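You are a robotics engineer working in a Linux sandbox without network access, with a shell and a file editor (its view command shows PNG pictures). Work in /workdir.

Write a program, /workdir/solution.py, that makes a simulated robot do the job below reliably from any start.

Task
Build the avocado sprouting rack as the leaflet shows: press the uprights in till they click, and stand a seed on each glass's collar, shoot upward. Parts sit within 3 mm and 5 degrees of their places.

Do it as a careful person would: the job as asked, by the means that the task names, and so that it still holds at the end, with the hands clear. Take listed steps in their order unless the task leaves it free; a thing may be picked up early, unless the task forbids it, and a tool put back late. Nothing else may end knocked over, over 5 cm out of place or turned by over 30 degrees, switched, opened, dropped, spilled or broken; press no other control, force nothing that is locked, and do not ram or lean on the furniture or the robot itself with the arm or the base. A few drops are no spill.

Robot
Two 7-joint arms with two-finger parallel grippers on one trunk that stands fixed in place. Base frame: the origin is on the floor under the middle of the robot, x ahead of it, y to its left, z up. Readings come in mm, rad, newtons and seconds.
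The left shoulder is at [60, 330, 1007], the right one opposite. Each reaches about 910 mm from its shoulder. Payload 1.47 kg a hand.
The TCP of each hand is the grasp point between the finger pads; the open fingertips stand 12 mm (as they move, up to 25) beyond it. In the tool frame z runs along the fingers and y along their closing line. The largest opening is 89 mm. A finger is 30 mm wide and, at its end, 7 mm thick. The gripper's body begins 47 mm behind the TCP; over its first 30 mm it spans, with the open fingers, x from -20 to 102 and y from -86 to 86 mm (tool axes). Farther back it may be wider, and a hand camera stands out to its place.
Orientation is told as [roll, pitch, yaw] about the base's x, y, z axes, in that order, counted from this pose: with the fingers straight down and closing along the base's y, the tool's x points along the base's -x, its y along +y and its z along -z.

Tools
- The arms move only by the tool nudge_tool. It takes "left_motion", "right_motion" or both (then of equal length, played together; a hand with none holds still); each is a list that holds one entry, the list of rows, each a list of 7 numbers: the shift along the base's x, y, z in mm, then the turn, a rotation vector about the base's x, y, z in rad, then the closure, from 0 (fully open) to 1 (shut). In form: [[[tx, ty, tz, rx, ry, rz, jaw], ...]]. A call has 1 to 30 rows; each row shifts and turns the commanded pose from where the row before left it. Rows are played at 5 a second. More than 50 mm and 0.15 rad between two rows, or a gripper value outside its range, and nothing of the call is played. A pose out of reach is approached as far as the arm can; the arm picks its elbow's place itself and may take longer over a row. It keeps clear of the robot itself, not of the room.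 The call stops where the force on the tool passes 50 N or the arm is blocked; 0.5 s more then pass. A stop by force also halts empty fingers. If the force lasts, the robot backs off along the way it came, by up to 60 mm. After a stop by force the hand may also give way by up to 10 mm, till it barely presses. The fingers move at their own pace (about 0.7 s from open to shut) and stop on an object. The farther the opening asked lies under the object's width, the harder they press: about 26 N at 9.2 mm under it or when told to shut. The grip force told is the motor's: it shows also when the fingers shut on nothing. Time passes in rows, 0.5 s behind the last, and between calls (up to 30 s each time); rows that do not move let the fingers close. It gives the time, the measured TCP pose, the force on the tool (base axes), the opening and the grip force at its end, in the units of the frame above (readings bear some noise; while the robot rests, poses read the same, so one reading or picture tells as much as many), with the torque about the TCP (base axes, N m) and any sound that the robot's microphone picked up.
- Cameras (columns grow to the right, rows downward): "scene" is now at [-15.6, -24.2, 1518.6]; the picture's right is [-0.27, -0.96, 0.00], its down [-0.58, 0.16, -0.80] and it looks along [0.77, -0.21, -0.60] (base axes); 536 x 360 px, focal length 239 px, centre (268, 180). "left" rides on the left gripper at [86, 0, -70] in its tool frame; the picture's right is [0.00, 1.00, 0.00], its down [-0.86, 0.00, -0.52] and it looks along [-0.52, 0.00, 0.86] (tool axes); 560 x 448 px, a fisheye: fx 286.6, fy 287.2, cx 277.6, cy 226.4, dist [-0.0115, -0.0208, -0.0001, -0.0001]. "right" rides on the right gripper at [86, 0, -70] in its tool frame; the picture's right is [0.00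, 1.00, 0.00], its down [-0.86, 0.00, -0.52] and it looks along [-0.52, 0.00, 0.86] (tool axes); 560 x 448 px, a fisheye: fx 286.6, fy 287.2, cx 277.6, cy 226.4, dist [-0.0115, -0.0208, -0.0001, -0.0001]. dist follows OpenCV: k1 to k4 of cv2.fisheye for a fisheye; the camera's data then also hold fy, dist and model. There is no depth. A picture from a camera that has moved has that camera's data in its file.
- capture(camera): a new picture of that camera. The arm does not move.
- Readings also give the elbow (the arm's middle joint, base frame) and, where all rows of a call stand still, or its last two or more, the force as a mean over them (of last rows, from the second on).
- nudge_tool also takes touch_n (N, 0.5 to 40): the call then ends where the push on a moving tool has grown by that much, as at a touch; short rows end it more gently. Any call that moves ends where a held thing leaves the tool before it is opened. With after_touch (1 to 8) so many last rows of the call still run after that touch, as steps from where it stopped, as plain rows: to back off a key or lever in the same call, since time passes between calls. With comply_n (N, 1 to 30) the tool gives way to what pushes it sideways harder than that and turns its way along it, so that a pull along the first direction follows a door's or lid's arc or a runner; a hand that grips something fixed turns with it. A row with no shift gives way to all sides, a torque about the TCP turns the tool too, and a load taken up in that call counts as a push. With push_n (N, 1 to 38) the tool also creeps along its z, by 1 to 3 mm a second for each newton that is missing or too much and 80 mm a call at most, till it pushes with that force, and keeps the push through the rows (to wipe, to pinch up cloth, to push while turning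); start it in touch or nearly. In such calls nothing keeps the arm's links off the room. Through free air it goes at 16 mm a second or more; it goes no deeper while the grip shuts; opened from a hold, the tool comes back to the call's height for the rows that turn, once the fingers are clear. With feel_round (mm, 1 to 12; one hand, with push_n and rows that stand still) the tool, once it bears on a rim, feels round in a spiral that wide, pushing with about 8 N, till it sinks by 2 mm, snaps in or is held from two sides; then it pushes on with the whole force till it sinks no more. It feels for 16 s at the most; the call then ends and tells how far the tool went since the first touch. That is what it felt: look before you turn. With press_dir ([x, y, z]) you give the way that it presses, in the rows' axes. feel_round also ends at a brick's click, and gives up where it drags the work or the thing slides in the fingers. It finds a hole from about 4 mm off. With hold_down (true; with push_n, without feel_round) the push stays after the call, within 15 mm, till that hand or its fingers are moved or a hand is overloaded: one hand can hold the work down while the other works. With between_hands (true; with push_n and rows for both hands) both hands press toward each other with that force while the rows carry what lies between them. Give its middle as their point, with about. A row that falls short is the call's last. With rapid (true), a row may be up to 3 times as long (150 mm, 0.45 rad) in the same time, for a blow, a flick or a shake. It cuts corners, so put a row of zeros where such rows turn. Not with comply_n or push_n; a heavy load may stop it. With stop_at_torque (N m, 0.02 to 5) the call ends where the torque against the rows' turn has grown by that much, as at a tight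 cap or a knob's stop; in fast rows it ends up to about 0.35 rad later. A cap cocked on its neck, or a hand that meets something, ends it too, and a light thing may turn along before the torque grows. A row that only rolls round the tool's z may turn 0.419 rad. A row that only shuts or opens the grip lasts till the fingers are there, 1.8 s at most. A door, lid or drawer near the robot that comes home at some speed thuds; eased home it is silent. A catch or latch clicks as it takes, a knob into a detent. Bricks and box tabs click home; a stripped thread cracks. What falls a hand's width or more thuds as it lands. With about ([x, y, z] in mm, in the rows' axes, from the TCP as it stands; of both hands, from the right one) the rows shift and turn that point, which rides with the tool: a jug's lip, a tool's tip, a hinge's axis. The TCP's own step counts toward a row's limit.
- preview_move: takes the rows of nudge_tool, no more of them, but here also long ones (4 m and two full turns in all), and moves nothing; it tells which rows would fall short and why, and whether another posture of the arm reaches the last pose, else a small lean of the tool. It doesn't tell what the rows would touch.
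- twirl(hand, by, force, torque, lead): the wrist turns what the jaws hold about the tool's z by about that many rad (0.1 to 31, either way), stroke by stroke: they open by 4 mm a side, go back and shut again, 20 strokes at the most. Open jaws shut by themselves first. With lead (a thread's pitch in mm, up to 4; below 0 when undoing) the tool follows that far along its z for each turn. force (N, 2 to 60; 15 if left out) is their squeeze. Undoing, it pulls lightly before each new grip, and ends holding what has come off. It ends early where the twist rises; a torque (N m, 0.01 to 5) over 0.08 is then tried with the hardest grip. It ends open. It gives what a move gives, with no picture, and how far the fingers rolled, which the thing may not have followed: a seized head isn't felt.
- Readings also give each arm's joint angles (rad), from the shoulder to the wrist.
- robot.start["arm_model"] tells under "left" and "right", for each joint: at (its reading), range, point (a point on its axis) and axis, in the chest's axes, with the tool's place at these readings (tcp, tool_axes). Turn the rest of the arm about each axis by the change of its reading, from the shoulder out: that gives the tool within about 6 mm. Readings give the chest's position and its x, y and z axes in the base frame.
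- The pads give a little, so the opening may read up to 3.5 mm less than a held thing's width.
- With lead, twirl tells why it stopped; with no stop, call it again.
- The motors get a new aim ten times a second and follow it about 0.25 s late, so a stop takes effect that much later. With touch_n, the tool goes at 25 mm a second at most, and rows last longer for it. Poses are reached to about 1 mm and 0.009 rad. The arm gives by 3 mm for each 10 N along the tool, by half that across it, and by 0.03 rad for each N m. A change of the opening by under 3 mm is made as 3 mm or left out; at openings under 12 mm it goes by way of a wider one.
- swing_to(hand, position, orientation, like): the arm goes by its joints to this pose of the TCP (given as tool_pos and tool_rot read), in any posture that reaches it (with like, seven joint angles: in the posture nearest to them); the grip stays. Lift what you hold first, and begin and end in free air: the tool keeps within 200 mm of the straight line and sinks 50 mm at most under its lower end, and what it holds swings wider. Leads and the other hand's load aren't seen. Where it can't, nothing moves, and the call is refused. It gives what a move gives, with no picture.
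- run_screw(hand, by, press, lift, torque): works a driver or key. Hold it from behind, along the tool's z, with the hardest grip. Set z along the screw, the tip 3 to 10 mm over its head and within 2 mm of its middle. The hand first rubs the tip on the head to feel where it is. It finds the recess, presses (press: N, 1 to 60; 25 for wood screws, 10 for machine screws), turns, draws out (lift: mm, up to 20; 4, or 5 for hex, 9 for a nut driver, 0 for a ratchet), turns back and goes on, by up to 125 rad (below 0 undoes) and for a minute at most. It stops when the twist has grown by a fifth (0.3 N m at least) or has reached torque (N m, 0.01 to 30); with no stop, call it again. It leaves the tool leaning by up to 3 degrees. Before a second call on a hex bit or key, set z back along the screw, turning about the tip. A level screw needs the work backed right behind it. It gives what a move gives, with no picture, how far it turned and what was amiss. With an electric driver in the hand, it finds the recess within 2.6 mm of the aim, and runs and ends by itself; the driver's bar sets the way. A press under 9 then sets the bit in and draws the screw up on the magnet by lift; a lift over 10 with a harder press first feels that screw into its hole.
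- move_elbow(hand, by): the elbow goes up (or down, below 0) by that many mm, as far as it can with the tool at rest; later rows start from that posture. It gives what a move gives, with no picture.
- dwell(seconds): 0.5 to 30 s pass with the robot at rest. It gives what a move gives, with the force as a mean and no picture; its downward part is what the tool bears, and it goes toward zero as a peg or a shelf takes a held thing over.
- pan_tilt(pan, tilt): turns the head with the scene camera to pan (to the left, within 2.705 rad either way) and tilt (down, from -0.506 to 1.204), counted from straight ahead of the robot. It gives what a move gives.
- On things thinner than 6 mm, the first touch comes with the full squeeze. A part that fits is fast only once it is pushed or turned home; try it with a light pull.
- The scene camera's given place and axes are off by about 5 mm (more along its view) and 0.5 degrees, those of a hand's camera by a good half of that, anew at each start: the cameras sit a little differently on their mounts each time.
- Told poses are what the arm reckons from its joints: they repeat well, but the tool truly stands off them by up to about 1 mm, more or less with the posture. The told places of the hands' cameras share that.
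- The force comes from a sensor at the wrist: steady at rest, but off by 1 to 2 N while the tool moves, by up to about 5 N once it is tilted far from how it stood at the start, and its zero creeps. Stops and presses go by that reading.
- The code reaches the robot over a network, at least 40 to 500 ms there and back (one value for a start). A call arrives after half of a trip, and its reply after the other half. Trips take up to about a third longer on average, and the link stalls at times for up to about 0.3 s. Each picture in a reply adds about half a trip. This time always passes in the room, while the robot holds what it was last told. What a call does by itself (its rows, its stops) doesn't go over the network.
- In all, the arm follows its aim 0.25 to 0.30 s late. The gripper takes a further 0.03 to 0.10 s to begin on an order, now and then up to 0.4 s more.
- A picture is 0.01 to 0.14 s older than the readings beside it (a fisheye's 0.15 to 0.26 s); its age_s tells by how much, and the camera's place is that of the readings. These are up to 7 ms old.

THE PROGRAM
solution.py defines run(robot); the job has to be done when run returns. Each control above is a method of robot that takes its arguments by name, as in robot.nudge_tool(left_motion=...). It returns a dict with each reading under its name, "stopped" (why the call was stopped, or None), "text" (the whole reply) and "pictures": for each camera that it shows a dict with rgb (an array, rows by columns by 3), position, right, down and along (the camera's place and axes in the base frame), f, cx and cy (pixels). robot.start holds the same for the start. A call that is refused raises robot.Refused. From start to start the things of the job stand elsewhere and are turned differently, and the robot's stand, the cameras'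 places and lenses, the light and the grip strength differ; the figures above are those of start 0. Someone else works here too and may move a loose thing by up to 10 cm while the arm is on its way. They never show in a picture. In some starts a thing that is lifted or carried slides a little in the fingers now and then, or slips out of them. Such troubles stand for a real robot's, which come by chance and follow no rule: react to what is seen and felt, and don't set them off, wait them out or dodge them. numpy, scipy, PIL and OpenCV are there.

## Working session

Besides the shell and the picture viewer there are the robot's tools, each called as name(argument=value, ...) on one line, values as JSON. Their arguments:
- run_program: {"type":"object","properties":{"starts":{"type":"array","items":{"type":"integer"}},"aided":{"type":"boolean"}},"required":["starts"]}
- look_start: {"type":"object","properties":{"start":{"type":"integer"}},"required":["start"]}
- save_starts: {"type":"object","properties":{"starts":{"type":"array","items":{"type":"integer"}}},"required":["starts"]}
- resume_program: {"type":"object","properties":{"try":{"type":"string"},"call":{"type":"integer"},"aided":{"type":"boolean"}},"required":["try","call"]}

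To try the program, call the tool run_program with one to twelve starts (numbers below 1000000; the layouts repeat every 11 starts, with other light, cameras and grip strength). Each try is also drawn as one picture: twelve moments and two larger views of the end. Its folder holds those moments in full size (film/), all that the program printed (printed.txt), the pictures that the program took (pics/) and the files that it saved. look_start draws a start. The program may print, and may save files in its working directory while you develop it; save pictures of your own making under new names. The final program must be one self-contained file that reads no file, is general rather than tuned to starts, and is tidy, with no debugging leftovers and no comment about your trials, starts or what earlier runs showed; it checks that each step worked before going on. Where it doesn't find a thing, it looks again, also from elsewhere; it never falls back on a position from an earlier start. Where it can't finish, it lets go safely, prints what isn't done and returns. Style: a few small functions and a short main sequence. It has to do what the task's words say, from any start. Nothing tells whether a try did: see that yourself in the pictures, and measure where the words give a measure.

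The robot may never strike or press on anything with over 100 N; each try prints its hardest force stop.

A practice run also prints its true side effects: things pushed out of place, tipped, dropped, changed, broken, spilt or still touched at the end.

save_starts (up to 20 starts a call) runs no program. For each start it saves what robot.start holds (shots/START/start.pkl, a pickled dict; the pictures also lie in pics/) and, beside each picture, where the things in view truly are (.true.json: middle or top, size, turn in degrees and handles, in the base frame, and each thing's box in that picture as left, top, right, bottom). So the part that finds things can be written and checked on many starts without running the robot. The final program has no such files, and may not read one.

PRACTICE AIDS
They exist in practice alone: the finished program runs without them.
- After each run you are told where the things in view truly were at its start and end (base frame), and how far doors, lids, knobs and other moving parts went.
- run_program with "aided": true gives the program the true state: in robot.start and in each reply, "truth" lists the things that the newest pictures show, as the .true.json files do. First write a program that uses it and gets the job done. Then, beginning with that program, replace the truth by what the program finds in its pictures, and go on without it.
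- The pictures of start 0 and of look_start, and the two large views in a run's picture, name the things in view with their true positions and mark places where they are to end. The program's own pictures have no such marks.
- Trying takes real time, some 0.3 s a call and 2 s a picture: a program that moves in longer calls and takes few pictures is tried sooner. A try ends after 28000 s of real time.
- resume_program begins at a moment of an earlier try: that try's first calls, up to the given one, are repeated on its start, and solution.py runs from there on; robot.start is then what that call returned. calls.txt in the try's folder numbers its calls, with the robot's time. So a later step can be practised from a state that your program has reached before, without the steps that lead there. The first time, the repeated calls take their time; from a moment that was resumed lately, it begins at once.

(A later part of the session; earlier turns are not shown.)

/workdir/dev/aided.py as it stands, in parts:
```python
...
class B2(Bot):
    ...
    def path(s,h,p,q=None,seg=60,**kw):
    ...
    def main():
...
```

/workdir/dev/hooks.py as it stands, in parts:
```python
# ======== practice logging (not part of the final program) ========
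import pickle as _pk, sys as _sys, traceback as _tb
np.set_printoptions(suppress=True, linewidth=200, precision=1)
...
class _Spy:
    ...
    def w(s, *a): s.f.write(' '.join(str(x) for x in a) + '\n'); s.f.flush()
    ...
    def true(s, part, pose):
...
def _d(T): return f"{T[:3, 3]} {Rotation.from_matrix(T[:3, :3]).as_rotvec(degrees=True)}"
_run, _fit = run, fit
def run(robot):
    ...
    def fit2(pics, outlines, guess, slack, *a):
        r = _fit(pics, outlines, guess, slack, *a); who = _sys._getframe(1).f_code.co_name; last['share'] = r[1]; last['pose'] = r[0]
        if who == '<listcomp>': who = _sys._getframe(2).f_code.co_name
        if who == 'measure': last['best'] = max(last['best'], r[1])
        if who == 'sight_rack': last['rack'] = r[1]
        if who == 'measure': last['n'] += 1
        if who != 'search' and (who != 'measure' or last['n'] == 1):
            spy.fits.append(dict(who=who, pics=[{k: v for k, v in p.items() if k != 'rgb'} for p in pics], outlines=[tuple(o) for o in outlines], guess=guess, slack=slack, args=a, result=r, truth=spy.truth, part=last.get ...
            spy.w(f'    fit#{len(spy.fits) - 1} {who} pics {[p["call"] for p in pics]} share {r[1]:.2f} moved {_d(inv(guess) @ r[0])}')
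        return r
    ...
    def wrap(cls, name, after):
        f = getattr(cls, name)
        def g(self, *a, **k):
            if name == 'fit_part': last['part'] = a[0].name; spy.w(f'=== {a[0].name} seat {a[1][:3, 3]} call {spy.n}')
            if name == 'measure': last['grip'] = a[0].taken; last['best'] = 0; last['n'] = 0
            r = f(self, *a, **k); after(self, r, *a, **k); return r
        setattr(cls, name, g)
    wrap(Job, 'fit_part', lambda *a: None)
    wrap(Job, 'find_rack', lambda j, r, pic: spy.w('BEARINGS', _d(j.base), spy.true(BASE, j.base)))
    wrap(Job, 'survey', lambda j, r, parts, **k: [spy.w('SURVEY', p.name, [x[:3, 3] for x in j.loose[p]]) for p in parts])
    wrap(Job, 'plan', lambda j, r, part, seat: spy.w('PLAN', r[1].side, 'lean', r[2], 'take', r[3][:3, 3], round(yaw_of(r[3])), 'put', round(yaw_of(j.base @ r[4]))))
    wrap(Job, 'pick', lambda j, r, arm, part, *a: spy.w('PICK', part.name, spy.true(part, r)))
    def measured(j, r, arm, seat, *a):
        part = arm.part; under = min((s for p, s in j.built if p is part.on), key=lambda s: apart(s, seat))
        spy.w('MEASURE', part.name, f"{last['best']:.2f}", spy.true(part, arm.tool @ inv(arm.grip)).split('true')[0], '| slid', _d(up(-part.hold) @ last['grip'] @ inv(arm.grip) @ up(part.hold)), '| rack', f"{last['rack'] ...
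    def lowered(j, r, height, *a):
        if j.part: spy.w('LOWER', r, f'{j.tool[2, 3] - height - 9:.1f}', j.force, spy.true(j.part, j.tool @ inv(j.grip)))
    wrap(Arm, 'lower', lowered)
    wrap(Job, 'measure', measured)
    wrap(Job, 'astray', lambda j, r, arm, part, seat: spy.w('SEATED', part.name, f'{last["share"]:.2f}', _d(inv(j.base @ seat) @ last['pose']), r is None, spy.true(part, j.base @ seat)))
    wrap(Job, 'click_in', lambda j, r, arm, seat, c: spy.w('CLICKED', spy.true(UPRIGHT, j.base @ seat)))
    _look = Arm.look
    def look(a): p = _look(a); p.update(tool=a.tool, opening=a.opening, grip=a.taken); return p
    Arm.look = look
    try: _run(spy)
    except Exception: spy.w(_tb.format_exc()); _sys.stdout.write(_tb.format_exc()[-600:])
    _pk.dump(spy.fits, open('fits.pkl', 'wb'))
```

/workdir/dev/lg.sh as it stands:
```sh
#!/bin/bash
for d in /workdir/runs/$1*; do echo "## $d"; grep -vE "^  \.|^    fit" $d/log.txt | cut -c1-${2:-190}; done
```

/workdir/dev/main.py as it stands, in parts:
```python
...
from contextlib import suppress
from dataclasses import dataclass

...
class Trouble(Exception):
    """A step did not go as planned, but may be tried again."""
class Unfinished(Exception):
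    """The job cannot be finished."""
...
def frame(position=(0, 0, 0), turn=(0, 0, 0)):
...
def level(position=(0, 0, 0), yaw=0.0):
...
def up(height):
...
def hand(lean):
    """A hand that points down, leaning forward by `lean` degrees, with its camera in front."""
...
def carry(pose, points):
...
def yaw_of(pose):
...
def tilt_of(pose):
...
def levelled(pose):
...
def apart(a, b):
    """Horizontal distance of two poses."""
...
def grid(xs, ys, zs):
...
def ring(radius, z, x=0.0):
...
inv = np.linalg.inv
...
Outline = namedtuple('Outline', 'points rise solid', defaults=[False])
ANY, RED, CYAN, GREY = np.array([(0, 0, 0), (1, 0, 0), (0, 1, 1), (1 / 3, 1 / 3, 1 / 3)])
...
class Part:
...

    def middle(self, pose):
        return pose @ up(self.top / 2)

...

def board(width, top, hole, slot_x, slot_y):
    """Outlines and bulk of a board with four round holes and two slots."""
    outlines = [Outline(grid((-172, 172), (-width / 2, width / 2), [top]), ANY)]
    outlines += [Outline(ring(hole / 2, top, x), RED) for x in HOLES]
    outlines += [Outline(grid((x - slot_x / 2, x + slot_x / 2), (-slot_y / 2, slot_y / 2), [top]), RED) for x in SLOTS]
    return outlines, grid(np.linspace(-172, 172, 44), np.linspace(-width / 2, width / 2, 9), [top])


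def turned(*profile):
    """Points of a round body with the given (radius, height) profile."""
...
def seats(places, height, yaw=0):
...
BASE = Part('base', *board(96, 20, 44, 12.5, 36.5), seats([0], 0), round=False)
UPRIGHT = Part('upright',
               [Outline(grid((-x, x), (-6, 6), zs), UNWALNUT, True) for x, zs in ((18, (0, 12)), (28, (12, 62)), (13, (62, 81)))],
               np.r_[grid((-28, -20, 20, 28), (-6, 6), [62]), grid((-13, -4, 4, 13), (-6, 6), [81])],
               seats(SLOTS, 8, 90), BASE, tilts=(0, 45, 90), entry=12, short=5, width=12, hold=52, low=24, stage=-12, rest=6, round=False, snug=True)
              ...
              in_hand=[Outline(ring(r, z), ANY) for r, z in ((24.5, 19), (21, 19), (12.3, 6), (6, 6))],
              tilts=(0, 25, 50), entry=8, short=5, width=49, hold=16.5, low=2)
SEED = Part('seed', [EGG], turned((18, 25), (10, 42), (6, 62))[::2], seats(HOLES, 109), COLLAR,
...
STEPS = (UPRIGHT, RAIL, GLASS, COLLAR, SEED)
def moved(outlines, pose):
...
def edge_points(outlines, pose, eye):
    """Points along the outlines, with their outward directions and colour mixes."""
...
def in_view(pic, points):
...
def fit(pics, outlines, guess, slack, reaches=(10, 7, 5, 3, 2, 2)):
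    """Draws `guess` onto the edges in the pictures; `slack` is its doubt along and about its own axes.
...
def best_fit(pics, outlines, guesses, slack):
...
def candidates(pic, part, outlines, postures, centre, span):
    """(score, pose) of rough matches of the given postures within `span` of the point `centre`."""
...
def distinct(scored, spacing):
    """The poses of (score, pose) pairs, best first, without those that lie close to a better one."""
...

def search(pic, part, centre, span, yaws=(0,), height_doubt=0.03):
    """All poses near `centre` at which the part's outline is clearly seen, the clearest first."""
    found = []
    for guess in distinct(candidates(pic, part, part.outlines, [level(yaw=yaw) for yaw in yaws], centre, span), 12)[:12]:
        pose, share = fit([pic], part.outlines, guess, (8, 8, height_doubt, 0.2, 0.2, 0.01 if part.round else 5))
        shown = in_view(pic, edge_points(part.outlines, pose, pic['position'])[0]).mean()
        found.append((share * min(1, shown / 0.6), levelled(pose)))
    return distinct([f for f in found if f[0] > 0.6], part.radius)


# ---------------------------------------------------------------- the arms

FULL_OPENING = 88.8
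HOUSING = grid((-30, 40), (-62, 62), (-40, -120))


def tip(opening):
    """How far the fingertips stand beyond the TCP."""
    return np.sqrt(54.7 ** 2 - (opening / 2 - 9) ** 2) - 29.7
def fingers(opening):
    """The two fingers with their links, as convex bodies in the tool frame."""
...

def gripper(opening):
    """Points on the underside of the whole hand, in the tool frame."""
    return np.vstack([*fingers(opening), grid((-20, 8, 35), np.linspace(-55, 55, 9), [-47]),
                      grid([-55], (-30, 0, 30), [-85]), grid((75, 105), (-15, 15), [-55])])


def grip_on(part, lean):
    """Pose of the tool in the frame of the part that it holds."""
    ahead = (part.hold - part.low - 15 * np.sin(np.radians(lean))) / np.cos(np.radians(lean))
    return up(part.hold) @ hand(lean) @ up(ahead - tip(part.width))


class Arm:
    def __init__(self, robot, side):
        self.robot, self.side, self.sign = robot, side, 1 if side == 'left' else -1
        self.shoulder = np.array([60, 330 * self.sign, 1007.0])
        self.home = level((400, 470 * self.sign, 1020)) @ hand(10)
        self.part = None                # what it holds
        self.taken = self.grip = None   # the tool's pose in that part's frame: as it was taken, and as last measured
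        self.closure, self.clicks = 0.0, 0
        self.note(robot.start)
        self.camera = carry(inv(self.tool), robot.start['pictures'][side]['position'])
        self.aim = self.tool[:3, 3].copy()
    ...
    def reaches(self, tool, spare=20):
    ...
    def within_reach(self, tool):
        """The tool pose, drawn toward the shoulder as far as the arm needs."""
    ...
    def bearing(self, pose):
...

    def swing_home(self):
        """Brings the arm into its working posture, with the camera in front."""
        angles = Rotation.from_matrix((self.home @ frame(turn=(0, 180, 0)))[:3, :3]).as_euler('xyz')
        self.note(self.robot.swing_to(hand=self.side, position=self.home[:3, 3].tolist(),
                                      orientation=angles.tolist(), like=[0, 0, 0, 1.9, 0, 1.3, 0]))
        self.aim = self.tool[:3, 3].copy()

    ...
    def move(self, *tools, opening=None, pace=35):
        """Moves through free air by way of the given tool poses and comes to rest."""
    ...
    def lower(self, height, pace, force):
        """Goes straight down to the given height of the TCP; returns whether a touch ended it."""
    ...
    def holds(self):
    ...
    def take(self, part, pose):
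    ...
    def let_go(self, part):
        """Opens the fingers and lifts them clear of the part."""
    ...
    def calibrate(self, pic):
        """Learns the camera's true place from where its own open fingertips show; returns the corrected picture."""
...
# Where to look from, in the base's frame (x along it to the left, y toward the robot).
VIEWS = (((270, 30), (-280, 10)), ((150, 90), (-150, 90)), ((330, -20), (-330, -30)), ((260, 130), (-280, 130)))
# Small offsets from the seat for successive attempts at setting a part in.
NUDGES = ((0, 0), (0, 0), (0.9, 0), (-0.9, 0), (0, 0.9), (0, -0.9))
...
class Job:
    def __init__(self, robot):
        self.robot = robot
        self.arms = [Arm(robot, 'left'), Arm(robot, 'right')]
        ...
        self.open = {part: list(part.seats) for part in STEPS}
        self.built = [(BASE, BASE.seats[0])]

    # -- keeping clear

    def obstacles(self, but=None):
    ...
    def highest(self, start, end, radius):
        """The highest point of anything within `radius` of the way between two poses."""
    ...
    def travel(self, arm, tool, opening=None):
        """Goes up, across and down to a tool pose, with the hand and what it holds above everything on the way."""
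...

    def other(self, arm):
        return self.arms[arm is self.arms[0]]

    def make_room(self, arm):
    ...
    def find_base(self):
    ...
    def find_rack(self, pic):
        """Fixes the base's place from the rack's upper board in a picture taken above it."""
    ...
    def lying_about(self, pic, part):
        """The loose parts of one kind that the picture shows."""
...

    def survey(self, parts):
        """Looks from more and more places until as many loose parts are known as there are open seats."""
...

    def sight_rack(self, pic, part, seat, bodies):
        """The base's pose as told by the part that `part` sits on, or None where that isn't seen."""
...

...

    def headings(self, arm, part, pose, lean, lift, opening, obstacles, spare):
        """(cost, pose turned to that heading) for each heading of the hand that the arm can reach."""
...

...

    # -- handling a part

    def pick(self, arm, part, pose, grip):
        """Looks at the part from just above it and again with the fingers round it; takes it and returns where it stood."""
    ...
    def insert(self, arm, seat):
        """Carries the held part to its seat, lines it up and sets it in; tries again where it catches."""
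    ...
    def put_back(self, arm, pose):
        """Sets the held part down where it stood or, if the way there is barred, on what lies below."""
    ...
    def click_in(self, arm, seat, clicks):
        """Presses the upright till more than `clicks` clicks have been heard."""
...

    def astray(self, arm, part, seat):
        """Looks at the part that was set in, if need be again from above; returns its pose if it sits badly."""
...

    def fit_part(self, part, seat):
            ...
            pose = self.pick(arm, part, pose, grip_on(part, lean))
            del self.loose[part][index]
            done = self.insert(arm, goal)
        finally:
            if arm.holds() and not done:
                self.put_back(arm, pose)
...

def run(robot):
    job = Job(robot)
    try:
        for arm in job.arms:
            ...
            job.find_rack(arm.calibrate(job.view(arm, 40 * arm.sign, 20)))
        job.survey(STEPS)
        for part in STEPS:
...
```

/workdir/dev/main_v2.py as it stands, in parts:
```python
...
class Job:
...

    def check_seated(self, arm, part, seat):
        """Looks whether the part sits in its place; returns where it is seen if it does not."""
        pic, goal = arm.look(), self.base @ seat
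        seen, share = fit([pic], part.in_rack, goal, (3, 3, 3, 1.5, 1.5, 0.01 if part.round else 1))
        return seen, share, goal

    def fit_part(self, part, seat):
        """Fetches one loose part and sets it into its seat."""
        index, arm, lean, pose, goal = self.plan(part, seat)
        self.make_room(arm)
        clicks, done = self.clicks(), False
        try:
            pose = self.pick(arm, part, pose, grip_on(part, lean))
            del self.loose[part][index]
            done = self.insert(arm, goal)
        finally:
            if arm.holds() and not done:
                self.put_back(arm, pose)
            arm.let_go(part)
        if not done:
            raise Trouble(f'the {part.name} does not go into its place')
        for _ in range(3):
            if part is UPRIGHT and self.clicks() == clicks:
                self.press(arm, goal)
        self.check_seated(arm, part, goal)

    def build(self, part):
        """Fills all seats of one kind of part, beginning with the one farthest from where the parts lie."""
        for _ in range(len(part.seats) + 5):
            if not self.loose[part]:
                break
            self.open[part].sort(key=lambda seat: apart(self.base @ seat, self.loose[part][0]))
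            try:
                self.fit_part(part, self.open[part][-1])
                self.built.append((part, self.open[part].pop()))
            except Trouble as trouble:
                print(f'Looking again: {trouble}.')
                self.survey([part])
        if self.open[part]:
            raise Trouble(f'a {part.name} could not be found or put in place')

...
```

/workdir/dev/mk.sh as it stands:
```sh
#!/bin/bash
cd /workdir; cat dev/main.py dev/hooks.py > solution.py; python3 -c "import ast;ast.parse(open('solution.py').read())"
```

View /workdir/pics/a.png

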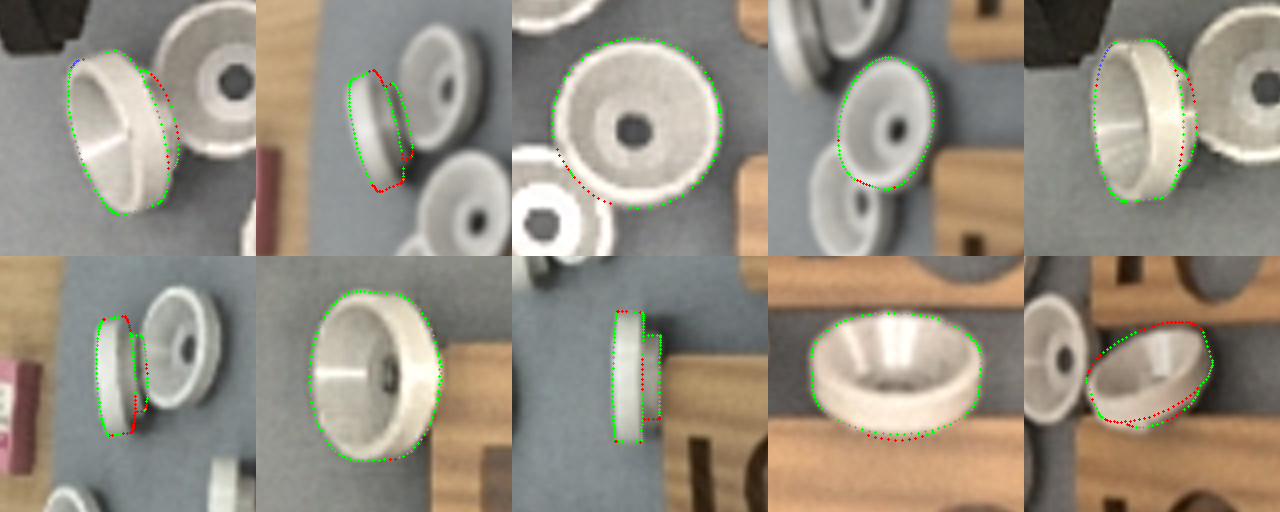

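```bash
cd /workdir; python3 - <<'E'
s=open('dev/main.py').read()
def rep(a,b):
    global s
    assert s.count(a)==1,(s.count(a),a)
    s=s.replace(a,b)
def between(a,b,new):
    global s
    i=s.index(a); j=s.index(b,i); s=s[:i]+new+s[j:]
rep('from dataclasses import dataclass','from dataclasses import dataclass, replace\nfrom itertools import product')
between('    def middle(self, pose):','\n\ndef board(','''    def turns(self):
        """The turns about its own axis that leave it the same."""
        return [level(yaw=yaw) for yaw in range(0, 360, 10 if self.round else 180)]

    def lowest(self, pose):
        return carry(pose, np.vstack([(0, 0, 0), *(outline.points for outline in self.fallen)]))[:, 2].min()

    def laid(self, turn):
        """Its pose when it lies turned by `turn` on a level surface, with its middle over the origin."""
        pose = turn @ up(-self.top / 2)
        return up(-self.lowest(pose)) @ pose

    def postures(self):
        """The ways in which it may have come to rest."""
        step = min(450 / max(self.radius, self.top / 2), 20)
        for tilt in self.tilts:
            for yaw in np.arange(0, 360 if tilt % 180 else 1 if self.round else 180, step):
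                yield self.laid(level(yaw=yaw) @ frame(turn=(tilt, 0, 0)))
''')
rep('''              tilts=(0, 25, 50), entry=8''','''              fallen=[Outline(turned((24.5, 8), (24.5, 19)), -GREY), Outline(ring(21, 19), GREY)],
              tilts=(0, 25, 50, 90), entry=8''')
between('def search(pic','\n\n# ---------------------------------------------------------------- the arms','''def in_sight(pics, outlines, pose):
    """A factor for the share of a fit, which falls below one where little of the outline shows."""
    shown = np.mean([in_view(pic, edge_points(outlines, pose, pic['position'])[0]).mean() for pic in pics])
    return min(1, shown / 0.6)


def search(pic, part, centre, span, yaws=(0,), height_doubt=0.03):
    """All poses near `centre` at which the part is clearly seen standing, the clearest first."""
    found, rough = [], candidates(pic, part, part.outlines, [level(yaw=yaw) for yaw in yaws], centre, span)
    for guess in distinct(rough, 12)[:12]:
        pose, share = fit([pic], part.outlines, guess, (8, 8, height_doubt, 0.2, 0.2, 0.01 if part.round else 5))
        found.append((share * in_sight([pic], part.outlines, pose), levelled(pose)))
    return distinct([f for f in found if f[0] > 0.6], part.radius)


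def search_fallen(pics, part, centre, heights, others):
    """(share, pose) of the best matches of the part in any posture near `centre`, leaving out the poses `others`."""
    middle = up(part.top / 2)
    outlines, bodies = moved(part.fallen, inv(middle)), [part.body(pose) for pose in others]
    postures = [up(height) @ posture @ middle for height in heights for posture in part.postures()]
    rough = [c for pic in pics for c in candidates(pic, part, outlines, postures, centre, 150)
             if all(np.linalg.norm((c[1] - other @ middle)[:3, 3]) > 25 for other in others)]
    rough.sort(key=lambda c: -c[0])
    pics = [{**pic, 'blockers': pic['blockers'] + bodies} for pic in pics]
    slack = np.array([10, 10, 10, 15, 15, 0.01 if part.round else 15])
    for place in distinct(rough[:3000], 25)[:10]:
        pose, _ = best_fit(pics, outlines, [guess for _, guess in rough if apart(guess, place) < 20][:30], slack)
        pose, share = best_fit(pics, outlines, [pose, pose @ frame(turn=(180, 0, 0))], slack / 5)
        if part.lowest(pose @ inv(middle)) > centre[2] - 10:
            yield share * in_sight(pics, outlines, pose), pose @ inv(middle)
''')
rep('''                      grid([-55], (-30, 0, 30), [-85]), grid''','''                      grid([-55], (-30, 0, 30), (-85, -125, -165, -205)), grid''')
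between('def grip_on(','\n\nclass Arm','''def grip_on(part, lean, ahead=None):
    """Pose of the tool in the frame of the part that it holds, with the fingertips `ahead` of the held spot."""
    if ahead is None:
        ahead = (part.hold - part.low - 15 * np.sin(np.radians(lean))) / np.cos(np.radians(lean))
    return up(part.hold) @ hand(lean) @ up(ahead - tip(part.width))
''')
rep('''    def swing_home(self):''','''    def askew(self, tool):
        """How far the hand's heading is turned from the line that leads away from the shoulder."""
        return abs((np.degrees(np.arctan2(tool[0, 1], -tool[1, 1])) - self.bearing(tool) + 180) % 360 - 180)

    def swing_home(self):''')
between("VIEWS = (","# Small offsets",'''VIEWS = (((270, 30), (-280, 10)), ((150, 90), (-150, 90)))
# Where to seek a part that has gone missing, the three views of each such place, and where to stand it up.
PLACES = ((0, 20), (260, 20), (-260, 20), (130, -130), (-130, -130), (400, -60), (-400, -60))
GLANCES = ((-80, 10), (80, 10), (0, 100))
SPOTS = tuple(product((0, 110, -110), (110, -90)))
''')
rep('''        self.built = [(BASE, BASE.seats[0])]
''','''        self.built = [(BASE, BASE.seats[0])]
        self.last_place = (0, 20)       # where a part was last handled
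        self.tried = []                 # poses at which missing parts were believed to be
''')
rep('''    def other(self, arm):''','''    def swoop(self, arm, tool, opening=None):
        """Like `travel` for a hand that is turned far: it unwinds high above everything."""
        start, end = (up(self.base[2, 3] + 260 - pose[2, 3]) @ pose for pose in (arm.tool, tool))
        unwound = level(end[:3, 3], arm.bearing(end)) @ hand(25)
        arm.move(arm.within_reach(start))
        arm.move(arm.within_reach(unwound), arm.within_reach(end), tool, opening=opening)

    def other(self, arm):''')
between("    def survey(self, parts):","    def sight_rack",'''    def survey(self):
        """Looks from one place after another until as many loose parts are known as there are seats."""
        for arm, (x, y) in (view for pair in VIEWS for view in zip(self.arms, pair)):
            missing = [part for part in STEPS if len(self.loose[part]) < len(part.seats)]
            if missing:
                pic = self.view(arm, x, y)
            for part in missing:
                known = self.loose[part]
                new = [pose for pose in self.lying_about(pic, part) if all(apart(pose, old) > part.radius for old in known)]
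                self.loose[part] = (known + new)[:len(part.seats)]

    def seek(self, part):
        """Finds a part that has gone missing, however it lies; returns its pose and the pictures that show it."""
        others = self.loose[part] + [self.base @ seat for kind, seat in self.built if kind is part]
        found = []
        for x, y in (self.last_place, *PLACES):
            centre = carry(self.base, (x, y, 0))
            arm = self.arms[int(centre[1] < 0)]
            pics = [self.view(arm, x + dx, y + dy) for dx, dy in GLANCES]
            for share, pose in search_fallen(pics, part, centre, (0, 16, max(part.seats[0][2, 3], 70)), others):
                found.append((share - 0.05 * sum(apart(pose, old) < 8 for old in self.tried), pose, pics))
            found.sort(key=lambda f: -f[0])
            if found and found[0][0] > 0.62:
                break
        if not found or found[0][0] < 0.45:
            raise Unfinished(f'one {part.name} cannot be found')
        self.tried.append(found[0][1])
        return found[0][1:]

    def standing(self, part, pose, pics):
        """The part's level pose if it stands on the table, else None."""
        turn = 0 if part.round else 2
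        guesses = [level((*pose[:2, 3], self.base[2, 3] + rest), yaw_of(pose)) for rest in (0, part.rest)]
        seen, share = best_fit(pics, part.fallen, guesses, (4, 4, 0.03, 0.05, 0.05, 0.01 + turn))
        as_found = fit(pics, part.fallen, pose, [0.01] * 6, [2])[1]
        return levelled(seen) if abs(pose[2, 3] - seen[2, 3]) < 8 and share > as_found - 0.1 else None

''')
between("    def headings(","    # -- handling a part",'''    def choices(self, arm, poses, grip, opening, obstacles, lift=0, spare=20, twist=110):
        """(cost, pose) for each of a part's poses in which the arm can reach it with the given grip."""
        points, options = gripper(opening), []
        for pose in poses:
            tool = pose @ grip
            body, askew = carry(tool, points), arm.askew(tool)
            if askew > twist or abs(tool[2, 1]) > 0.5 or body[:, 2].min() < self.base[2, 3] - 1.5:
                continue
            if arm.reaches(tool, spare) and arm.reaches(up(lift) @ tool, spare):
                near = obstacles[cdist(obstacles[:, :2], [tool[:2, 3]])[:, 0] < 230]
                room = cdist(body[:, :2], near[:, :2])[body[:, 2:] < near[:, 2] + 1].min(initial=14)
                options.append((0.1 * askew + 30 * abs(tool[2, 1]) + 0.5 * (14 - room) ** 2, pose))
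        return sorted(options, key=lambda option: option[0])

    def plan(self, part, seat):
        """Chooses the loose part, the arm, and the hand's lean and headings for picking it up and for setting it in."""
        plans, goal, rise = [], self.base @ seat, part.entry + 30
        for (index, pose), arm, lean in product(enumerate(self.loose[part]), self.arms, range(part.lean, 46, 2)):
            grip, obstacles, lift = grip_on(part, lean), self.obstacles(but=pose), goal[2, 3] - pose[2, 3] + rise
            takes = self.choices(arm, pose @ part.turns(), grip, part.width + 18, obstacles, lift)
            puts = takes and self.choices(arm, goal @ part.turns(), grip, part.width + 10, obstacles, rise, 35)
            if puts:
                cost = lean + takes[0][0] + puts[0][0] + 0.02 * abs(pose[1, 3] - arm.shoulder[1])
                plans.append((cost, index, arm, grip, takes[0][1], inv(self.base) @ puts[0][1]))
        return min(plans, key=lambda plan: plan[0])[1:] if plans else None

    def free_spots(self, part, turn):
        """Poses in which the part, turned by `turn`, can be set down on the table with room round it."""
        obstacles, square = self.obstacles()[:, :2], yaw_of(part.seats[0])
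        yaws = range(0, 360, 20) if part.round else square + np.add.outer((0, 180), (-30, -15, 0, 15, 30)).ravel()
        poses = [self.base @ level((*spot, 0), yaw) @ part.laid(turn) for spot in SPOTS for yaw in yaws]
        return [pose for pose in poses if cdist(part.body(pose)[:, :2], obstacles).min() > 12]

    def plan_rescue(self, part, pose, sideways):
        """Chooses the arm, the grip and the spot for standing a part up or, failing that, for laying it down better."""
        obstacles = self.obstacles()
        for tilt in (0, 90):
            plans, spots = [], self.free_spots(part, sideways @ frame(turn=(0, tilt, 0)) @ inv(sideways))
            for arm, lean, ahead in product(self.arms, range(-30, 111, 5), (14, 10, 6, 2, -2)):
                grip = sideways @ grip_on(part, lean, ahead)
                takes = self.choices(arm, pose @ part.turns(), grip, part.width + 18, obstacles, 40, twist=150)
                takes = [take for take in takes if carry(take[1] @ grip, gripper(part.width))[:, 2].min() > part.lowest(pose)]
                puts = takes and self.choices(arm, spots, grip, part.width, obstacles, 40, twist=70)
                if puts:
                    cost = takes[0][0] + puts[0][0] + 0.1 * abs(lean - 20 - 0.5 * tilt_of(pose)) - ahead
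                    plans.append((cost, arm, grip, takes[0][1], puts[0][1]))
            if plans:
                return min(plans, key=lambda plan: plan[0])[1:]
        raise Unfinished(f'a fallen {part.name} is out of reach')

''')
between("    def astray(","\n\ndef run(",'''    def check_seated(self, arm, part, seat):
        """Looks at the part that was set in, if need be again from above."""
        goal, slack = self.base @ seat, (3, 3, 3, 1.5, 1.5, 0.01 if part.round else 1)
        for look in (arm.look, lambda: self.view(arm, seat[0, 3], 60)):
            seen, share = fit([look()], part.in_rack, goal, slack)
            if share > 0.5 and apart(seen, goal) < 3.5 and abs(seen[2, 3] - goal[2, 3]) < 5:
                return
        raise Trouble(f'the {part.name} does not sit in its place')

    def fit_part(self, part):
        """Fetches one loose part and sets it into the open seat that is farthest from where the parts lie."""
        self.open[part].sort(key=lambda seat: apart(self.base @ seat, self.loose[part][0]))
        plan = self.plan(part, self.open[part][-1])
        if plan is None:
            return self.stand_up(part, self.loose[part].pop())
        index, arm, grip, pose, goal = plan
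        self.make_room(arm)
        clicks, done = self.clicks(), False
        try:
            pose = self.pick(arm, part, pose, grip)
            self.loose[part][index] = up(-1000)
            done = self.insert(arm, goal)
        finally:
            del self.loose[part][index]
            if arm.holds() and not done:
                self.put_back(arm, pose)
            self.release(arm, part)
        if not done:
            raise Trouble(f'the {part.name} does not go into its place')
        if part is UPRIGHT:
            self.click_in(arm, goal, clicks)
        else:
            self.check_seated(arm, part, goal)
        self.built.append((part, self.open[part].pop()))

    def release(self, arm, part):
        self.last_place = (inv(self.base) @ arm.tool)[:2, 3]
        arm.let_go(part)

    def stand_up(self, part, pose):
        """Takes a part as it lies and sets it down on a free spot, on its foot where one move allows that."""
        sideways = level(yaw=90 if part is UPRIGHT else 0)
        held = replace(part, width=56, hold=45) if part is UPRIGHT else part
        arm, grip, pose, spot = self.plan_rescue(held, pose, sideways)
        self.make_room(arm)
        try:
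            self.swoop(arm, up(40) @ pose @ grip, opening=held.width + 18)
            seen, share = fit([arm.look()], part.fallen, pose, (1, 1, 1, 1, 1, 0.01 if part.round else 1))
            if share < 0.3 or apart(seen, pose) > 8:
                raise Trouble(f'the {part.name} is not where it was seen')
            arm.lower((pose @ grip)[2, 3], 3, 4)
            arm.take(held, pose)
            self.swoop(arm, up(15) @ spot @ arm.grip)
            arm.lower((spot @ arm.grip)[2, 3] - 8, 2, 3)
        finally:
            self.release(arm, held)
            self.swoop(arm, arm.home)

    def retrieve(self, part):
        """Seeks a missing part; one that stands counts as loose again, any other is stood up to be sought anew."""
        pose, pics = self.seek(part)
        level_pose = self.standing(part, pose, pics)
        if level_pose is None:
            self.stand_up(part, pose)
        else:
            self.loose[part].append(level_pose)

    def build(self, part):
        """Fills all seats of one kind of part."""
        for _ in range(len(part.seats) + 16):
            try:
                if len(self.loose[part]) < len(self.open[part]):
                    self.retrieve(part)
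                else:
                    self.fit_part(part)
            except Trouble as trouble:
                print(f'Trying again: {trouble}.')
            if not self.open[part]:
                return
        raise Unfinished(f'one {part.name} could not be put in place')
''')
rep("job.survey(STEPS)","job.survey()")
rep('''            self.loose[part][index] = up(-1000)
''','')
rep('''        index, arm, grip, pose, goal = plan
''','''        index, arm, grip, pose, goal = plan
        del self.loose[part][index]
''')
rep('''            del self.loose[part][index]
            if arm.holds()''','''            if arm.holds()''')
open('dev/main.py','w').write(s)
E
python3 -c "
import sys; sys.path.insert(0,'dev'); import main
print([len(list(p.postures())) for p in main.STEPS])"; grep -n "def pick" -A18 dev/main.py | head -30
```

```text
[83, 70, 85, 61, 51]
734:    def pick(self, arm, part, pose, grip):
735-        """Looks at the part from just above it and again with the fingers round it; takes it and returns where it stood."""
736-        slack = (4, 4, 0.03, 0.05, 0.05, 0.01 if part.round else 2)
737-        self.travel(arm, up(part.top - part.low + 10) @ pose @ grip, opening=part.width + 18)
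738-        seen, share = fit([arm.look()], part.outlines, pose, slack)
739-        if share < 0.5 or apart(seen, pose) > 8:
740-            raise Trouble(f'the {part.name} is not where it was seen')
741-        pose = levelled(seen)
742-        arm.move(up(part.top - part.low + 4) @ pose @ grip)
743-        if arm.lower((pose @ grip)[2, 3], 5, 5) and arm.tool[2, 3] > (pose @ grip)[2, 3] + 3:
744-            raise Trouble(f'the fingers met something on their way down to the {part.name}')
745-        seen, share = fit([arm.look()], part.outlines, pose, slack)
746-        if share < 0.4 or apart(seen, pose) > 3:
747-            raise Trouble(f'the {part.name} is not between the fingers')
748-        arm.take(part, levelled(seen))
749-        return levelled(seen)
750-
751-    def measure(self, arm, seat):
752-        """Finds from new pictures where the rack is and how the held part lies; returns whether the rack was seen."""
```

```bash
cd /workdir; python3 - <<'E'
s=open('dev/main.py').read()
def rep(a,b):
    global s
    assert s.count(a)==1,(s.count(a),a)
    s=s.replace(a,b)
def between(a,b,new):
    global s
    i=s.index(a); j=s.index(b,i); s=s[:i]+new+s[j:]
rep('''        del self.loose[part][index]
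        self.make_room(arm)
''','''        self.make_room(arm)
        self.travel(arm, up(part.top - part.low + 10) @ pose @ grip, opening=part.width + 18)
        del self.loose[part][index]
''')
rep('''        self.travel(arm, up(part.top - part.low + 10) @ pose @ grip, opening=part.width + 18)
        seen, share = fit([arm.look()], part.outlines, pose, slack)
''','''        seen, share = fit([arm.look()], part.outlines, pose, slack)
''')
between('def gripper(opening):','def grip_on','')
rep('''HOUSING = grid((-30, 40), (-62, 62), (-40, -120))
''','''HOUSING = grid((-30, 40), (-62, 62), (-40, -120))
# Points on the underside of the hand's body, its wrist and its camera, in the tool frame.
UNDERSIDE = np.vstack([grid((-20, 8, 35), np.linspace(-55, 55, 9), [-47]),
                       grid([-55], (-30, 0, 30), (-85, -125, -165, -205)), grid((75, 105), (-15, 15), [-55])])
''')
between("    def choices(","    def plan(",'''    def choices(self, arm, poses, grip, opening, obstacles, lift, spare=20, twist=110):
        """(cost, pose) for each of a part's poses in which the arm can reach it with the given grip, the best first."""
        points, options = np.vstack([*fingers(opening), UNDERSIDE]), []
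        for pose in poses:
            tool = pose @ grip
            askew, roll, clearance = arm.askew(tool), abs(tool[2, 1]), carry(tool, UNDERSIDE)[:, 2].min() - self.base[2, 3]
            if askew < twist and roll < 0.5 and clearance > 2 and arm.reaches(tool, spare) and arm.reaches(up(lift) @ tool, spare):
                body, near = carry(tool, points), obstacles[cdist(obstacles[:, :2], [tool[:2, 3]])[:, 0] < 230]
                room = cdist(body[:, :2], near[:, :2])[body[:, 2:] < near[:, 2] + 1].min(initial=min(clearance, 14))
                options.append((0.1 * askew + 30 * roll + 0.5 * (14 - room) ** 2, pose))
        return sorted(options, key=lambda option: option[0])

''')
between("    def plan_rescue(","    # -- handling a part",'''    def plan_rescue(self, part, pose, sideways):
        """Chooses the arm, the grip and the spot for standing a part up or, at a cost, for only laying it down better."""
        plans, obstacles, pads = [], self.obstacles(), np.vstack(fingers(part.width))
        spots = {cost: self.free_spots(part, sideways @ frame(turn=(0, tilt, 0)) @ inv(sideways)) for cost, tilt in ((0, 0), (60, 90))}
        for arm, lean, ahead in product(self.arms, range(-30, 111, 5), (14, 10, 6, 2, -2)):
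            grip = sideways @ grip_on(part, lean, ahead)

            def clear(poses):
                return [p for p in poses if carry(p @ grip, pads)[:, 2].min() > part.lowest(p) + 1.5]

            for take in self.choices(arm, clear(pose @ part.turns()), grip, part.width + 18, obstacles, 40, twist=150)[:1]:
                for extra, poses in spots.items():
                    for put in self.choices(arm, clear(poses), grip, part.width + 10, obstacles, 40, twist=70)[:1]:
                        cost = take[0] + put[0] + extra + 0.1 * abs(lean - 20 - tilt_of(pose) / 2) - ahead
                        plans.append((cost, arm, grip, take[1], put[1]))
        if not plans:
            raise Unfinished(f'a fallen {part.name} is out of reach')
        return min(plans, key=lambda plan: plan[0])[1:]

''')
open('dev/main.py','w').write(s)

s=open('dev/hooks.py').read()
rep("""spy.w(f'=== {a[0].name} seat {a[1][:3, 3]} call {spy.n}')""","""spy.w(f'=== {a[0].name} call {spy.n}')""")
rep("lambda j, r, parts, **k: [spy.w('SURVEY', p.name, [x[:3, 3] for x in j.loose[p]]) for p in parts])","lambda j, r: [spy.w('SURVEY', p.name, [x[:3, 3] for x in j.loose[p]]) for p in STEPS])")
rep("spy.w('PLAN', r[1].side, 'lean', r[2], 'take'","r and spy.w('PLAN', r[1].side, 'lean', _lean(r[2]), 'take'")
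rep("_run, _fit = run, fit","def _lean(T): return round(np.degrees(np.arctan2(-T[2, 0] * -1, -T[2, 2])))\n_run, _fit = run, fit")
between("    wrap(Job, 'astray'","    wrap(Job, 'click_in'","""    wrap(Job, 'check_seated', lambda j, r, arm, part, seat: spy.w('SEATED', part.name, f'{last["share"]:.2f}', _d(inv(j.base @ seat) @ last['pose']), spy.true(part, j.base @ seat)))
    def sought(j, r, part):
        spy.w('SOUGHT', part.name, 'call', spy.n, 'cpu', round(_time.process_time()), spy.true(part, r[0]))
        _pk.dump(dict(part=part.name, pose=r[0], pics=[{**p, 'rgb': p['rgb'].astype(np.uint8)} for p in r[1]], truth=spy.truth, base=j.base, loose={p.name: j.loose[p] for p in STEPS}, built=[(p.name, s) for p, s in j.built]), open(f'seek{spy.n}.pkl', 'wb'))
    wrap(Job, 'seek', sought)
    _sf = search_fallen
    def sf(pics, part, *a):
        r = sorted(_sf(pics, part, *a), key=lambda f: -f[0]); spy.w('MATCHES', ' '.join(f'{s:.2f}{carry(p, (0, 0, part.top / 2)).round()}t{tilt_of(p):.0f}' for s, p in r[:3])); return r
    globals()['search_fallen'] = sf
    wrap(Job, 'standing', lambda j, r, *a: spy.w('STANDING', r is not None))
    wrap(Job, 'plan_rescue', lambda j, r, part, *a: spy.w('RESCUE', r[0].side, 'L', _lean(r[1]), 'take lean', _lean(r[2] @ r[1]), 'askew', round(r[0].askew(r[2] @ r[1])), 'put', r[3][:3, 3], 'tilt', round(tilt_of(r[3])), 'askew', round(r[0].askew(r[3] @ r[1])), 'cpu', round(_time.process_time())))
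    wrap(Job, 'stand_up', lambda j, r, part, pose: None)
""")
rep("import pickle as _pk,","import time as _time, pickle as _pk,")
rep("""        if who == '<listcomp>'""","""        if who == '<genexpr>': return r
        if who == '<listcomp>'""")
rep("if j.part: spy.w('LOWER'","if j.part or _sys._getframe(2).f_code.co_name == 'stand_up': spy.w('LOWER'")
rep("j.force, spy.true(j.part, j.tool @ inv(j.grip)))","j.force, j.part and spy.true(j.part, j.tool @ inv(j.grip)))")
rep("    try: _run(spy)","    try: globals().get('_test', _run)(spy)")
open('dev/hooks.py','w').write(s)
E
cat > dev/tip.py <<'E'

def _test(robot):
    job = Job(robot); rng = np.random.default_rng(int(robot.start['right_tool_pos'][0] * 10))
    for arm in job.arms: arm.swing_home()
    job.find_base()
    for arm in job.arms: job.find_rack(arm.calibrate(job.view(arm, 40 * arm.sign, 20)))
    job.survey()
    def tip_over(part):
        index, arm, grip, pose, goal = job.plan(part, job.open[part][0]); job.make_room(arm)
        job.travel(arm, up(part.top - part.low + 10) @ pose @ grip, opening=part.width + 18); del job.loose[part][index]
        pose = job.pick(arm, part, pose, grip)
        to = job.base @ level((rng.uniform(-150, 150), rng.choice([0, 100, 110]), 0), yaw_of(pose) - yaw_of(job.base) + rng.uniform(-50, 50))
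        h = job.highest(to, to, part.radius + 30) - to[2, 3] + 25
        job.travel(arm, arm.within_reach(to @ up(h + part.hold) @ frame(turn=(rng.uniform(-35, 35), rng.uniform(-35, 20), 0)) @ up(-part.hold) @ arm.grip))
        job.release(arm, part); robot.dwell(seconds=2)
    for part in STEPS:
        for k in range(_TIPS.get(part.name, 0)):
            robot.w('#### TIP', part.name, robot.n)
            try: tip_over(part)
            except Trouble as t: print('tip:', t); job.release(job.arms[0], part); job.release(job.arms[1], part)
            for _ in range(6):
                if len(job.loose[part]) == len(job.open[part]): break
                try: job.retrieve(part)
                except Trouble as t: print('T:', t)
                except Unfinished as t: print('U:', t); job.open[part].pop()
            else: print('gave up', part.name); job.open[part].pop()
        if part.name in _BUILD: job.build(part)
E
cat > dev/mkt.sh <<'E'
#!/bin/bash
cd /workdir; cat dev/main.py dev/hooks.py dev/tip.py > solution.py; echo "$1" >> solution.py; python3 -c "import ast;ast.parse(open('solution.py').read())"
E
chmod +x dev/mkt.sh; dev/mkt.sh "_TIPS=dict(upright=2,glass=2,collar=1,seed=2); _BUILD=()"
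```

```text
(no output)
```

run_program(starts=[11], aided=true)

```text
start 11: the program ran to its end; ended at 2342 s after 458 calls; force stops 0; side effects: sr seed1 is still touched; picture: runs/026_start11/film.png
truly, at the start (base frame, mm): rack base middle [702.0, -64.0, 764.0], turned -90.0 degrees; sprouting glass middle [695.0, 176.0, 806.0], turned -90.0 degrees; sprouting glass middle [695.0, 256.0, 806.0], turned -90.0 degrees; sprouting glass middle [775.0, 176.0, 806.0], turned -90.0 degrees; sprouting glass middle [775.0, 256.0, 806.0], turned -90.0 degrees; rack rail middle [592.0, -65.0, 760.0], turned -90.0 degrees; seed collar middle [594.0, -300.0, 763.0], turned -90.0 degrees; sprouted seed middle [750.0, -299.0, 785.0], turned -90.0 degrees; seed collar middle [594.0, -385.0, 763.0], turned -90.0 degrees; sprouted seed middle [750.0, -369.0, 785.0], turned -40.0 degrees; seed collar middle [676.0, -300.0, 763.0], turned -90.0 degrees; sprouted seed middle [818.0, -299.0, 785.0], turned 10.0 degrees; seed collar middle [676.0, -385.0, 763.0], turned -90.0 degrees; sprouted seed middle [818.0, -369.0, 785.0], turned 60.0 degrees; rack upright middle [598.0, 247.0, 800.0], turned -90.0 degrees; rack upright middle [598.0, 183.0, 800.0], turned -90.0 degrees
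truly, at the end (base frame, mm): rack base middle [702.0, -64.0, 764.0], turned -90.0 degrees; sprouting glass middle [695.0, 176.0, 806.0], turned -90.0 degrees; sprouting glass middle [841.0, 8.0, 775.0], turned -8.0 degrees; sprouting glass middle [775.0, 176.0, 806.0], turned -90.0 degrees; sprouting glass middle [774.0, 257.0, 806.0], turned -93.0 degrees; rack rail middle [593.0, -66.0, 760.0], turned -90.0 degrees; seed collar middle [791.0, -173.0, 763.0], turned -98.0 degrees; sprouted seed middle [792.0, -63.0, 785.0], turned -81.0 degrees; seed collar middle [594.0, -385.0, 763.0], turned -90.0 degrees; sprouted seed middle [166.0, -51.0, 68.0], turned -133.0 degrees; seed collar middle [676.0, -300.0, 763.0], turned -90.0 degrees; sprouted seed middle [818.0, -299.0, 785.0], turned 10.0 degrees; seed collar middle [676.0, -385.0, 763.0], turned -90.0 degrees; sprouted seed middle [818.0, -369.0, 785.0], turned 60.0 degrees; rack upright middle [793.0, 26.0, 760.0], turned -96.0 degrees; rack upright middle [852.0, -143.0, 794.0], turned -95.0 degrees
[26] tip: the right arm was stopped in row 15 (right hand): the held thing left the tool; the commanded pose is now the measured one
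[36] U: a fallen upright is out of reach
[53] U: a fallen upright is out of reach
[130] T: the left arm was kept from its aim
[144] T: the left arm was kept from its aim
[159] T: the left arm was kept from its aim
[174] T: the left arm was kept from its aim
[189] T: the left arm was kept from its aim
[204] T: the left arm was kept from its aim
[204] gave up glass
[211] tip: the left arm was kept from its aim
[216] T: the left arm was kept from its aim
[230] T: the left arm was kept from its aim
[245] T: the left arm was kept from its aim
[260] T: the left arm was kept from its aim
[275] T: the left arm was kept from its aim
[290] T: the left arm was kept from its aim
[290] gave up glass
[383] T: the left arm was kept from its aim
[398] T: the left arm was kept from its aim
[413] T: the left arm was kept from its aim
[428] T: the left arm was kept from its aim
[443] T: the left arm was kept from its aim
[458] T: the left arm was kept from its aim
[458] gave up seed
```

```bash
cd /workdir; dev/lg.sh 025 170 | grep -vE "^SURVEY|^BEAR|^PLAN|^PICK"
```

```text
## /workdir/runs/025*grep: /workdir/runs/025*/log.txt: No such file or directory
```

```bash
cd /workdir; dev/lg.sh 026 150 | grep -vE "^SURVEY|^BEAR|^PLAN|^PICK" | awk '!seen[substr($0,1,14)]++ || /####|SOUGHT|RESCUE|LOWER/' | head -70; grep -E "^  \.(12[5-9]|130|37[89]|38[0-3]) " runs/026*/log.txt | cut -c1-330
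```

```text
## /workdir/runs/026_start11
#### TIP upright 18
PRINT tip: the right arm was stopped in row 15 (right hand): the held thing left the tool; the commanded pose is now the measured one
MATCHES 0.73[ 854. -144.  795.]t151 0.57[ 852. -144.  793.]t165 0.39[860. -30. 836.]t132
SOUGHT upright call 36 cpu 98 err [ 1.9 -0.5  0.6] tilt 151.5/148 true [852.0, -144.0, 794.0] yaw -95.0
STANDING False
PRINT U: a fallen upright is out of reach
#### TIP upright 36
MATCHES 0.92[796.  27. 760.]t92 0.73[ 852. -142.  796.]t160 0.55[ 850. -141.  801.]t2
SOUGHT upright call 53 cpu 176 err [2.1 1.3 0.1] tilt 92.2/90 true [794.0, 26.0, 760.0] yaw 179.0
#### TIP glass 53
MATCHES 0.52[625. -66. 788.]t98 0.52[625. -66. 788.]t98 0.51[625. -65. 789.]t82
MATCHES 0.54[624. -66. 789.]t81 0.54[624. -66. 789.]t81 0.33[651.  20. 881.]t41
MATCHES 0.34[652.  52. 886.]t128 0.21[784. 243. 775.]t87 0.06[737. 177. 851.]t86
MATCHES 0.37[ 645. -175.  836.]t83 0.31[ 538. -309.  853.]t72 0.29[ 616. -368.  866.]t88
MATCHES 0.25[694.  43. 876.]t63 0.21[703.  76. 892.]t38 0.20[956. 191. 848.]t130
MATCHES 0.35[774. -71. 772.]t90 0.30[773. -44. 771.]t90 0.28[ 800. -343.  814.]t43
MATCHES 0.16[740. 232. 869.]t65 0.13[677. 203. 802.]t36 0.09[731. 190. 851.]t72
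MATCHES 0.27[ 901. -390.  884.]t54 0.26[ 786. -375.  775.]t97 0.17[ 920. -430.  860.]t52
SOUGHT glass call 118 cpu 700 err [ 1.3  0.1 -1.2] tilt 81.0/83 true [623.0, -66.0, 790.0] yaw -131.0
RESCUE left L 90 take lean 9 askew 11 put [793.5 -63.9 753.8] tilt 0 askew 1 cpu 701
LOWER False -9.1 [-0.2 -0.7  0.7] None
PRINT T: the left arm was kept from its aim
MATCHES 0.55[843.   8. 774.]t92 0.49[842.   8. 774.]t81 0.34[ 675. -124.  863.]t85
MATCHES 0.54[843.   8. 775.]t90 0.53[843.   8. 775.]t90 0.38[597. -27. 815.]t5
MATCHES 0.58[843.   8. 773.]t92 0.57[843.   8. 773.]t92 0.38[674. -31. 863.]t89
MATCHES 0.57[843.   8. 774.]t90 0.57[843.   8. 774.]t90 0.55[843.   8. 773.]t93
MATCHES 0.56[843.   8. 773.]t93 0.56[843.   8. 773.]t92 0.39[674. -76. 861.]t91
PRINT gave up glass
#### TIP glass 204
MATCHES 0.34[ 549. -378.  781.]t98 0.25[ 252. -382.  862.]t78 0.24[ 537. -642.  828.]t96
MATCHES 0.24[ 530. -421.  869.]t117 0.23[ 536. -640.  830.]t96 0.23[ 563. -588.  854.]t52
MATCHES 0.23[ 537. -641.  828.]t95 0.22[ 538. -587.  886.]t52 0.19[ 489. -329.  877.]t57
MATCHES 0.26[ 250. -439.  859.]t65 0.24[ 262. -396.  879.]t48 0.20[ 509. -339.  874.]t54
MATCHES 0.53[843.   7. 776.]t89 0.53[843.   7. 776.]t89 0.50[840.   5. 781.]t85
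MATCHES 0.52[843.   7. 776.]t90 0.51[844.   8. 774.]t87 0.49[840.   6. 780.]t85
#### TIP collar 290
MATCHES 0.90[596. -26. 768.]t4 0.45[ 614. -132.  784.]t89 0.39[504.  56. 895.]t81
SOUGHT collar call 307 cpu 2139 err [ 2.5 -0.4  1. ] tilt 4.3/0 true [593.0, -26.0, 767.0] yaw -77.0
RESCUE right L 15 take lean 19 askew 0 put [ 794.1 -173.9  753.8] tilt 0 askew 2 cpu 2141
LOWER False -9.6 [ 0.2 -0.5 -0.9] None
LOWER True 0.2 [ 0.9 -0.5 -0.7] err [ 3.1 -1.3 -0.5] tilt 0.0/4 true [791.0, -173.0, 765.0] yaw -97.0
MATCHES 0.91[ 793. -174.  764.]t6 0.45[873. -21. 784.]t98 0.44[860. -46. 879.]t98
SOUGHT collar call 325 cpu 2197 err [ 2.2 -0.7  1. ] tilt 6.0/0 true [791.0, -173.0, 763.0] yaw -98.0
STANDING True
#### TIP seed 325
MATCHES 0.90[607. -27. 783.]t42 0.27[ 609. -220.  769.]t70 0.24[610.  84. 779.]t45
SOUGHT seed call 341 cpu 2247 err [ 1.2 -1.  -1.2] tilt 41.9/42 true [606.0, -26.0, 784.0] yaw -53.0
RESCUE right L 40 take lean -2 askew 9 put [793.5 -63.9 753.8] tilt 0 askew 10 cpu 2249
LOWER False -9.7 [ 0.2  0.5 -0.3] None
LOWER True -1.3 [ 1.  -0.7 -0.9] err [ 1.8 -1.8 -0.4] tilt 0.4/1 true [792.0, -62.0, 785.0] yaw -81.0
MATCHES 0.98[794. -64. 784.]t1 0.98[794. -64. 784.]t1 0.31[ 847. -150.  770.]t55
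SOUGHT seed call 359 cpu 2298 err [ 2.1 -1.  -0.8] tilt 0.9/0 true [792.0, -63.0, 785.0] yaw -81.0
#### TIP seed 359
MATCHES 0.31[722. -47. 899.]t47 0.27[581.  70. 765.]t102 0.23[708. -25. 878.]t75
MATCHES 0.31[610.  88. 773.]t45 0.29[722. -47. 900.]t46 0.28[581.  70. 767.]t98
MATCHES 0.36[600.  79. 762.]t90 0.32[612.  92. 771.]t59 0.30[ 596. -227.  759.]t101
MATCHES 0.39[600.  79. 763.]t85 0.24[ 595. -163.  888.]t54 0.23[594.  30. 884.]t109
MATCHES 0.29[581.  69. 767.]t100 0.25[ 609. -220.  769.]t79 0.24[724. -42. 901.]t57
MATCHES 0.38[601.  78. 766.]t78 0.27[612.   4. 777.]t8 0.25[ 583. -223.  774.]t63
MATCHES 0.30[581.  68. 768.]t100 0.30[721. -49. 902.]t42 0.24[ 608. -220.  774.]t60
  .125 582.4 l n8 d[-14.7  10.5 209. ]  -> [637.2, -84.7, 1013.7] F[-0.4, -0.3, -0.5] w41.2 
  .126 586.6 l n22 d[ 148.3   25.6 -151.1]  -> [785.7, -58.5, 993.3] F[-0.1, -0.1, -0.3] w41.2 ['left hand out of reach, approached as far as the arm can: row 16 (row 16: joint 3, 5 at its end (1 is at the shoulder); short by 10.0 mm and 0.0 rad)']
  .127 588.2 l n1 d[0. 0. 0.]  -> [784.8, -58.4, 993.2] F[-0.7, 0.2, 0.8] w51.6 ['heard: thud']
  .128 589.5 l n3 d[ 0.  0. 45.]  -> [784.9, -58.7, 1038.1] F[-0.6, -0.2, 0.4] w51.6 
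  .129 590.8 l n3 d[ -0.8  -0.2 -24.5]  -> [784.2, -58.5, 1013.7] F[-0.6, 0.2, 0.2] w51.6 
  .130 597.1 l n27 d[-384.7  528.7    6.2]  -> [400.7, 470.0, 1019.8] F[0.0, -0.5, 0.7] w51.6 
  .378 1846.1 r n9 d[ -0.8 160.    0.1]  -> [673.4, 15.0, 1004.0] F[1.1, -0.4, -1.9] w88.8 
  .380 1848.7 r n8 d[-89.7 -80.4  -0. ]  -> [583.9, -65.5, 1004.0] F[0.5, -1.2, -1.2] w88.8 
  .382 1883.2 r n17 d[-183.6 -404.9   16.1]  -> [400.5, -469.8, 1019.4] F[0.3, 0.1, -0.4] w60.1 
  .383 1887.3 l n17 d[ 272.6 -354.4  -16.2]  -> [657.5, 134.9, 1004.2] F[-0.9, 1.1, 1.0] w88.8 ['left hand out of reach, approached as far as the arm can: row 14 (row 14: joint 1 at its end (1 is at the shoulder); short by 25.0 mm and 0.017 rad)']
```

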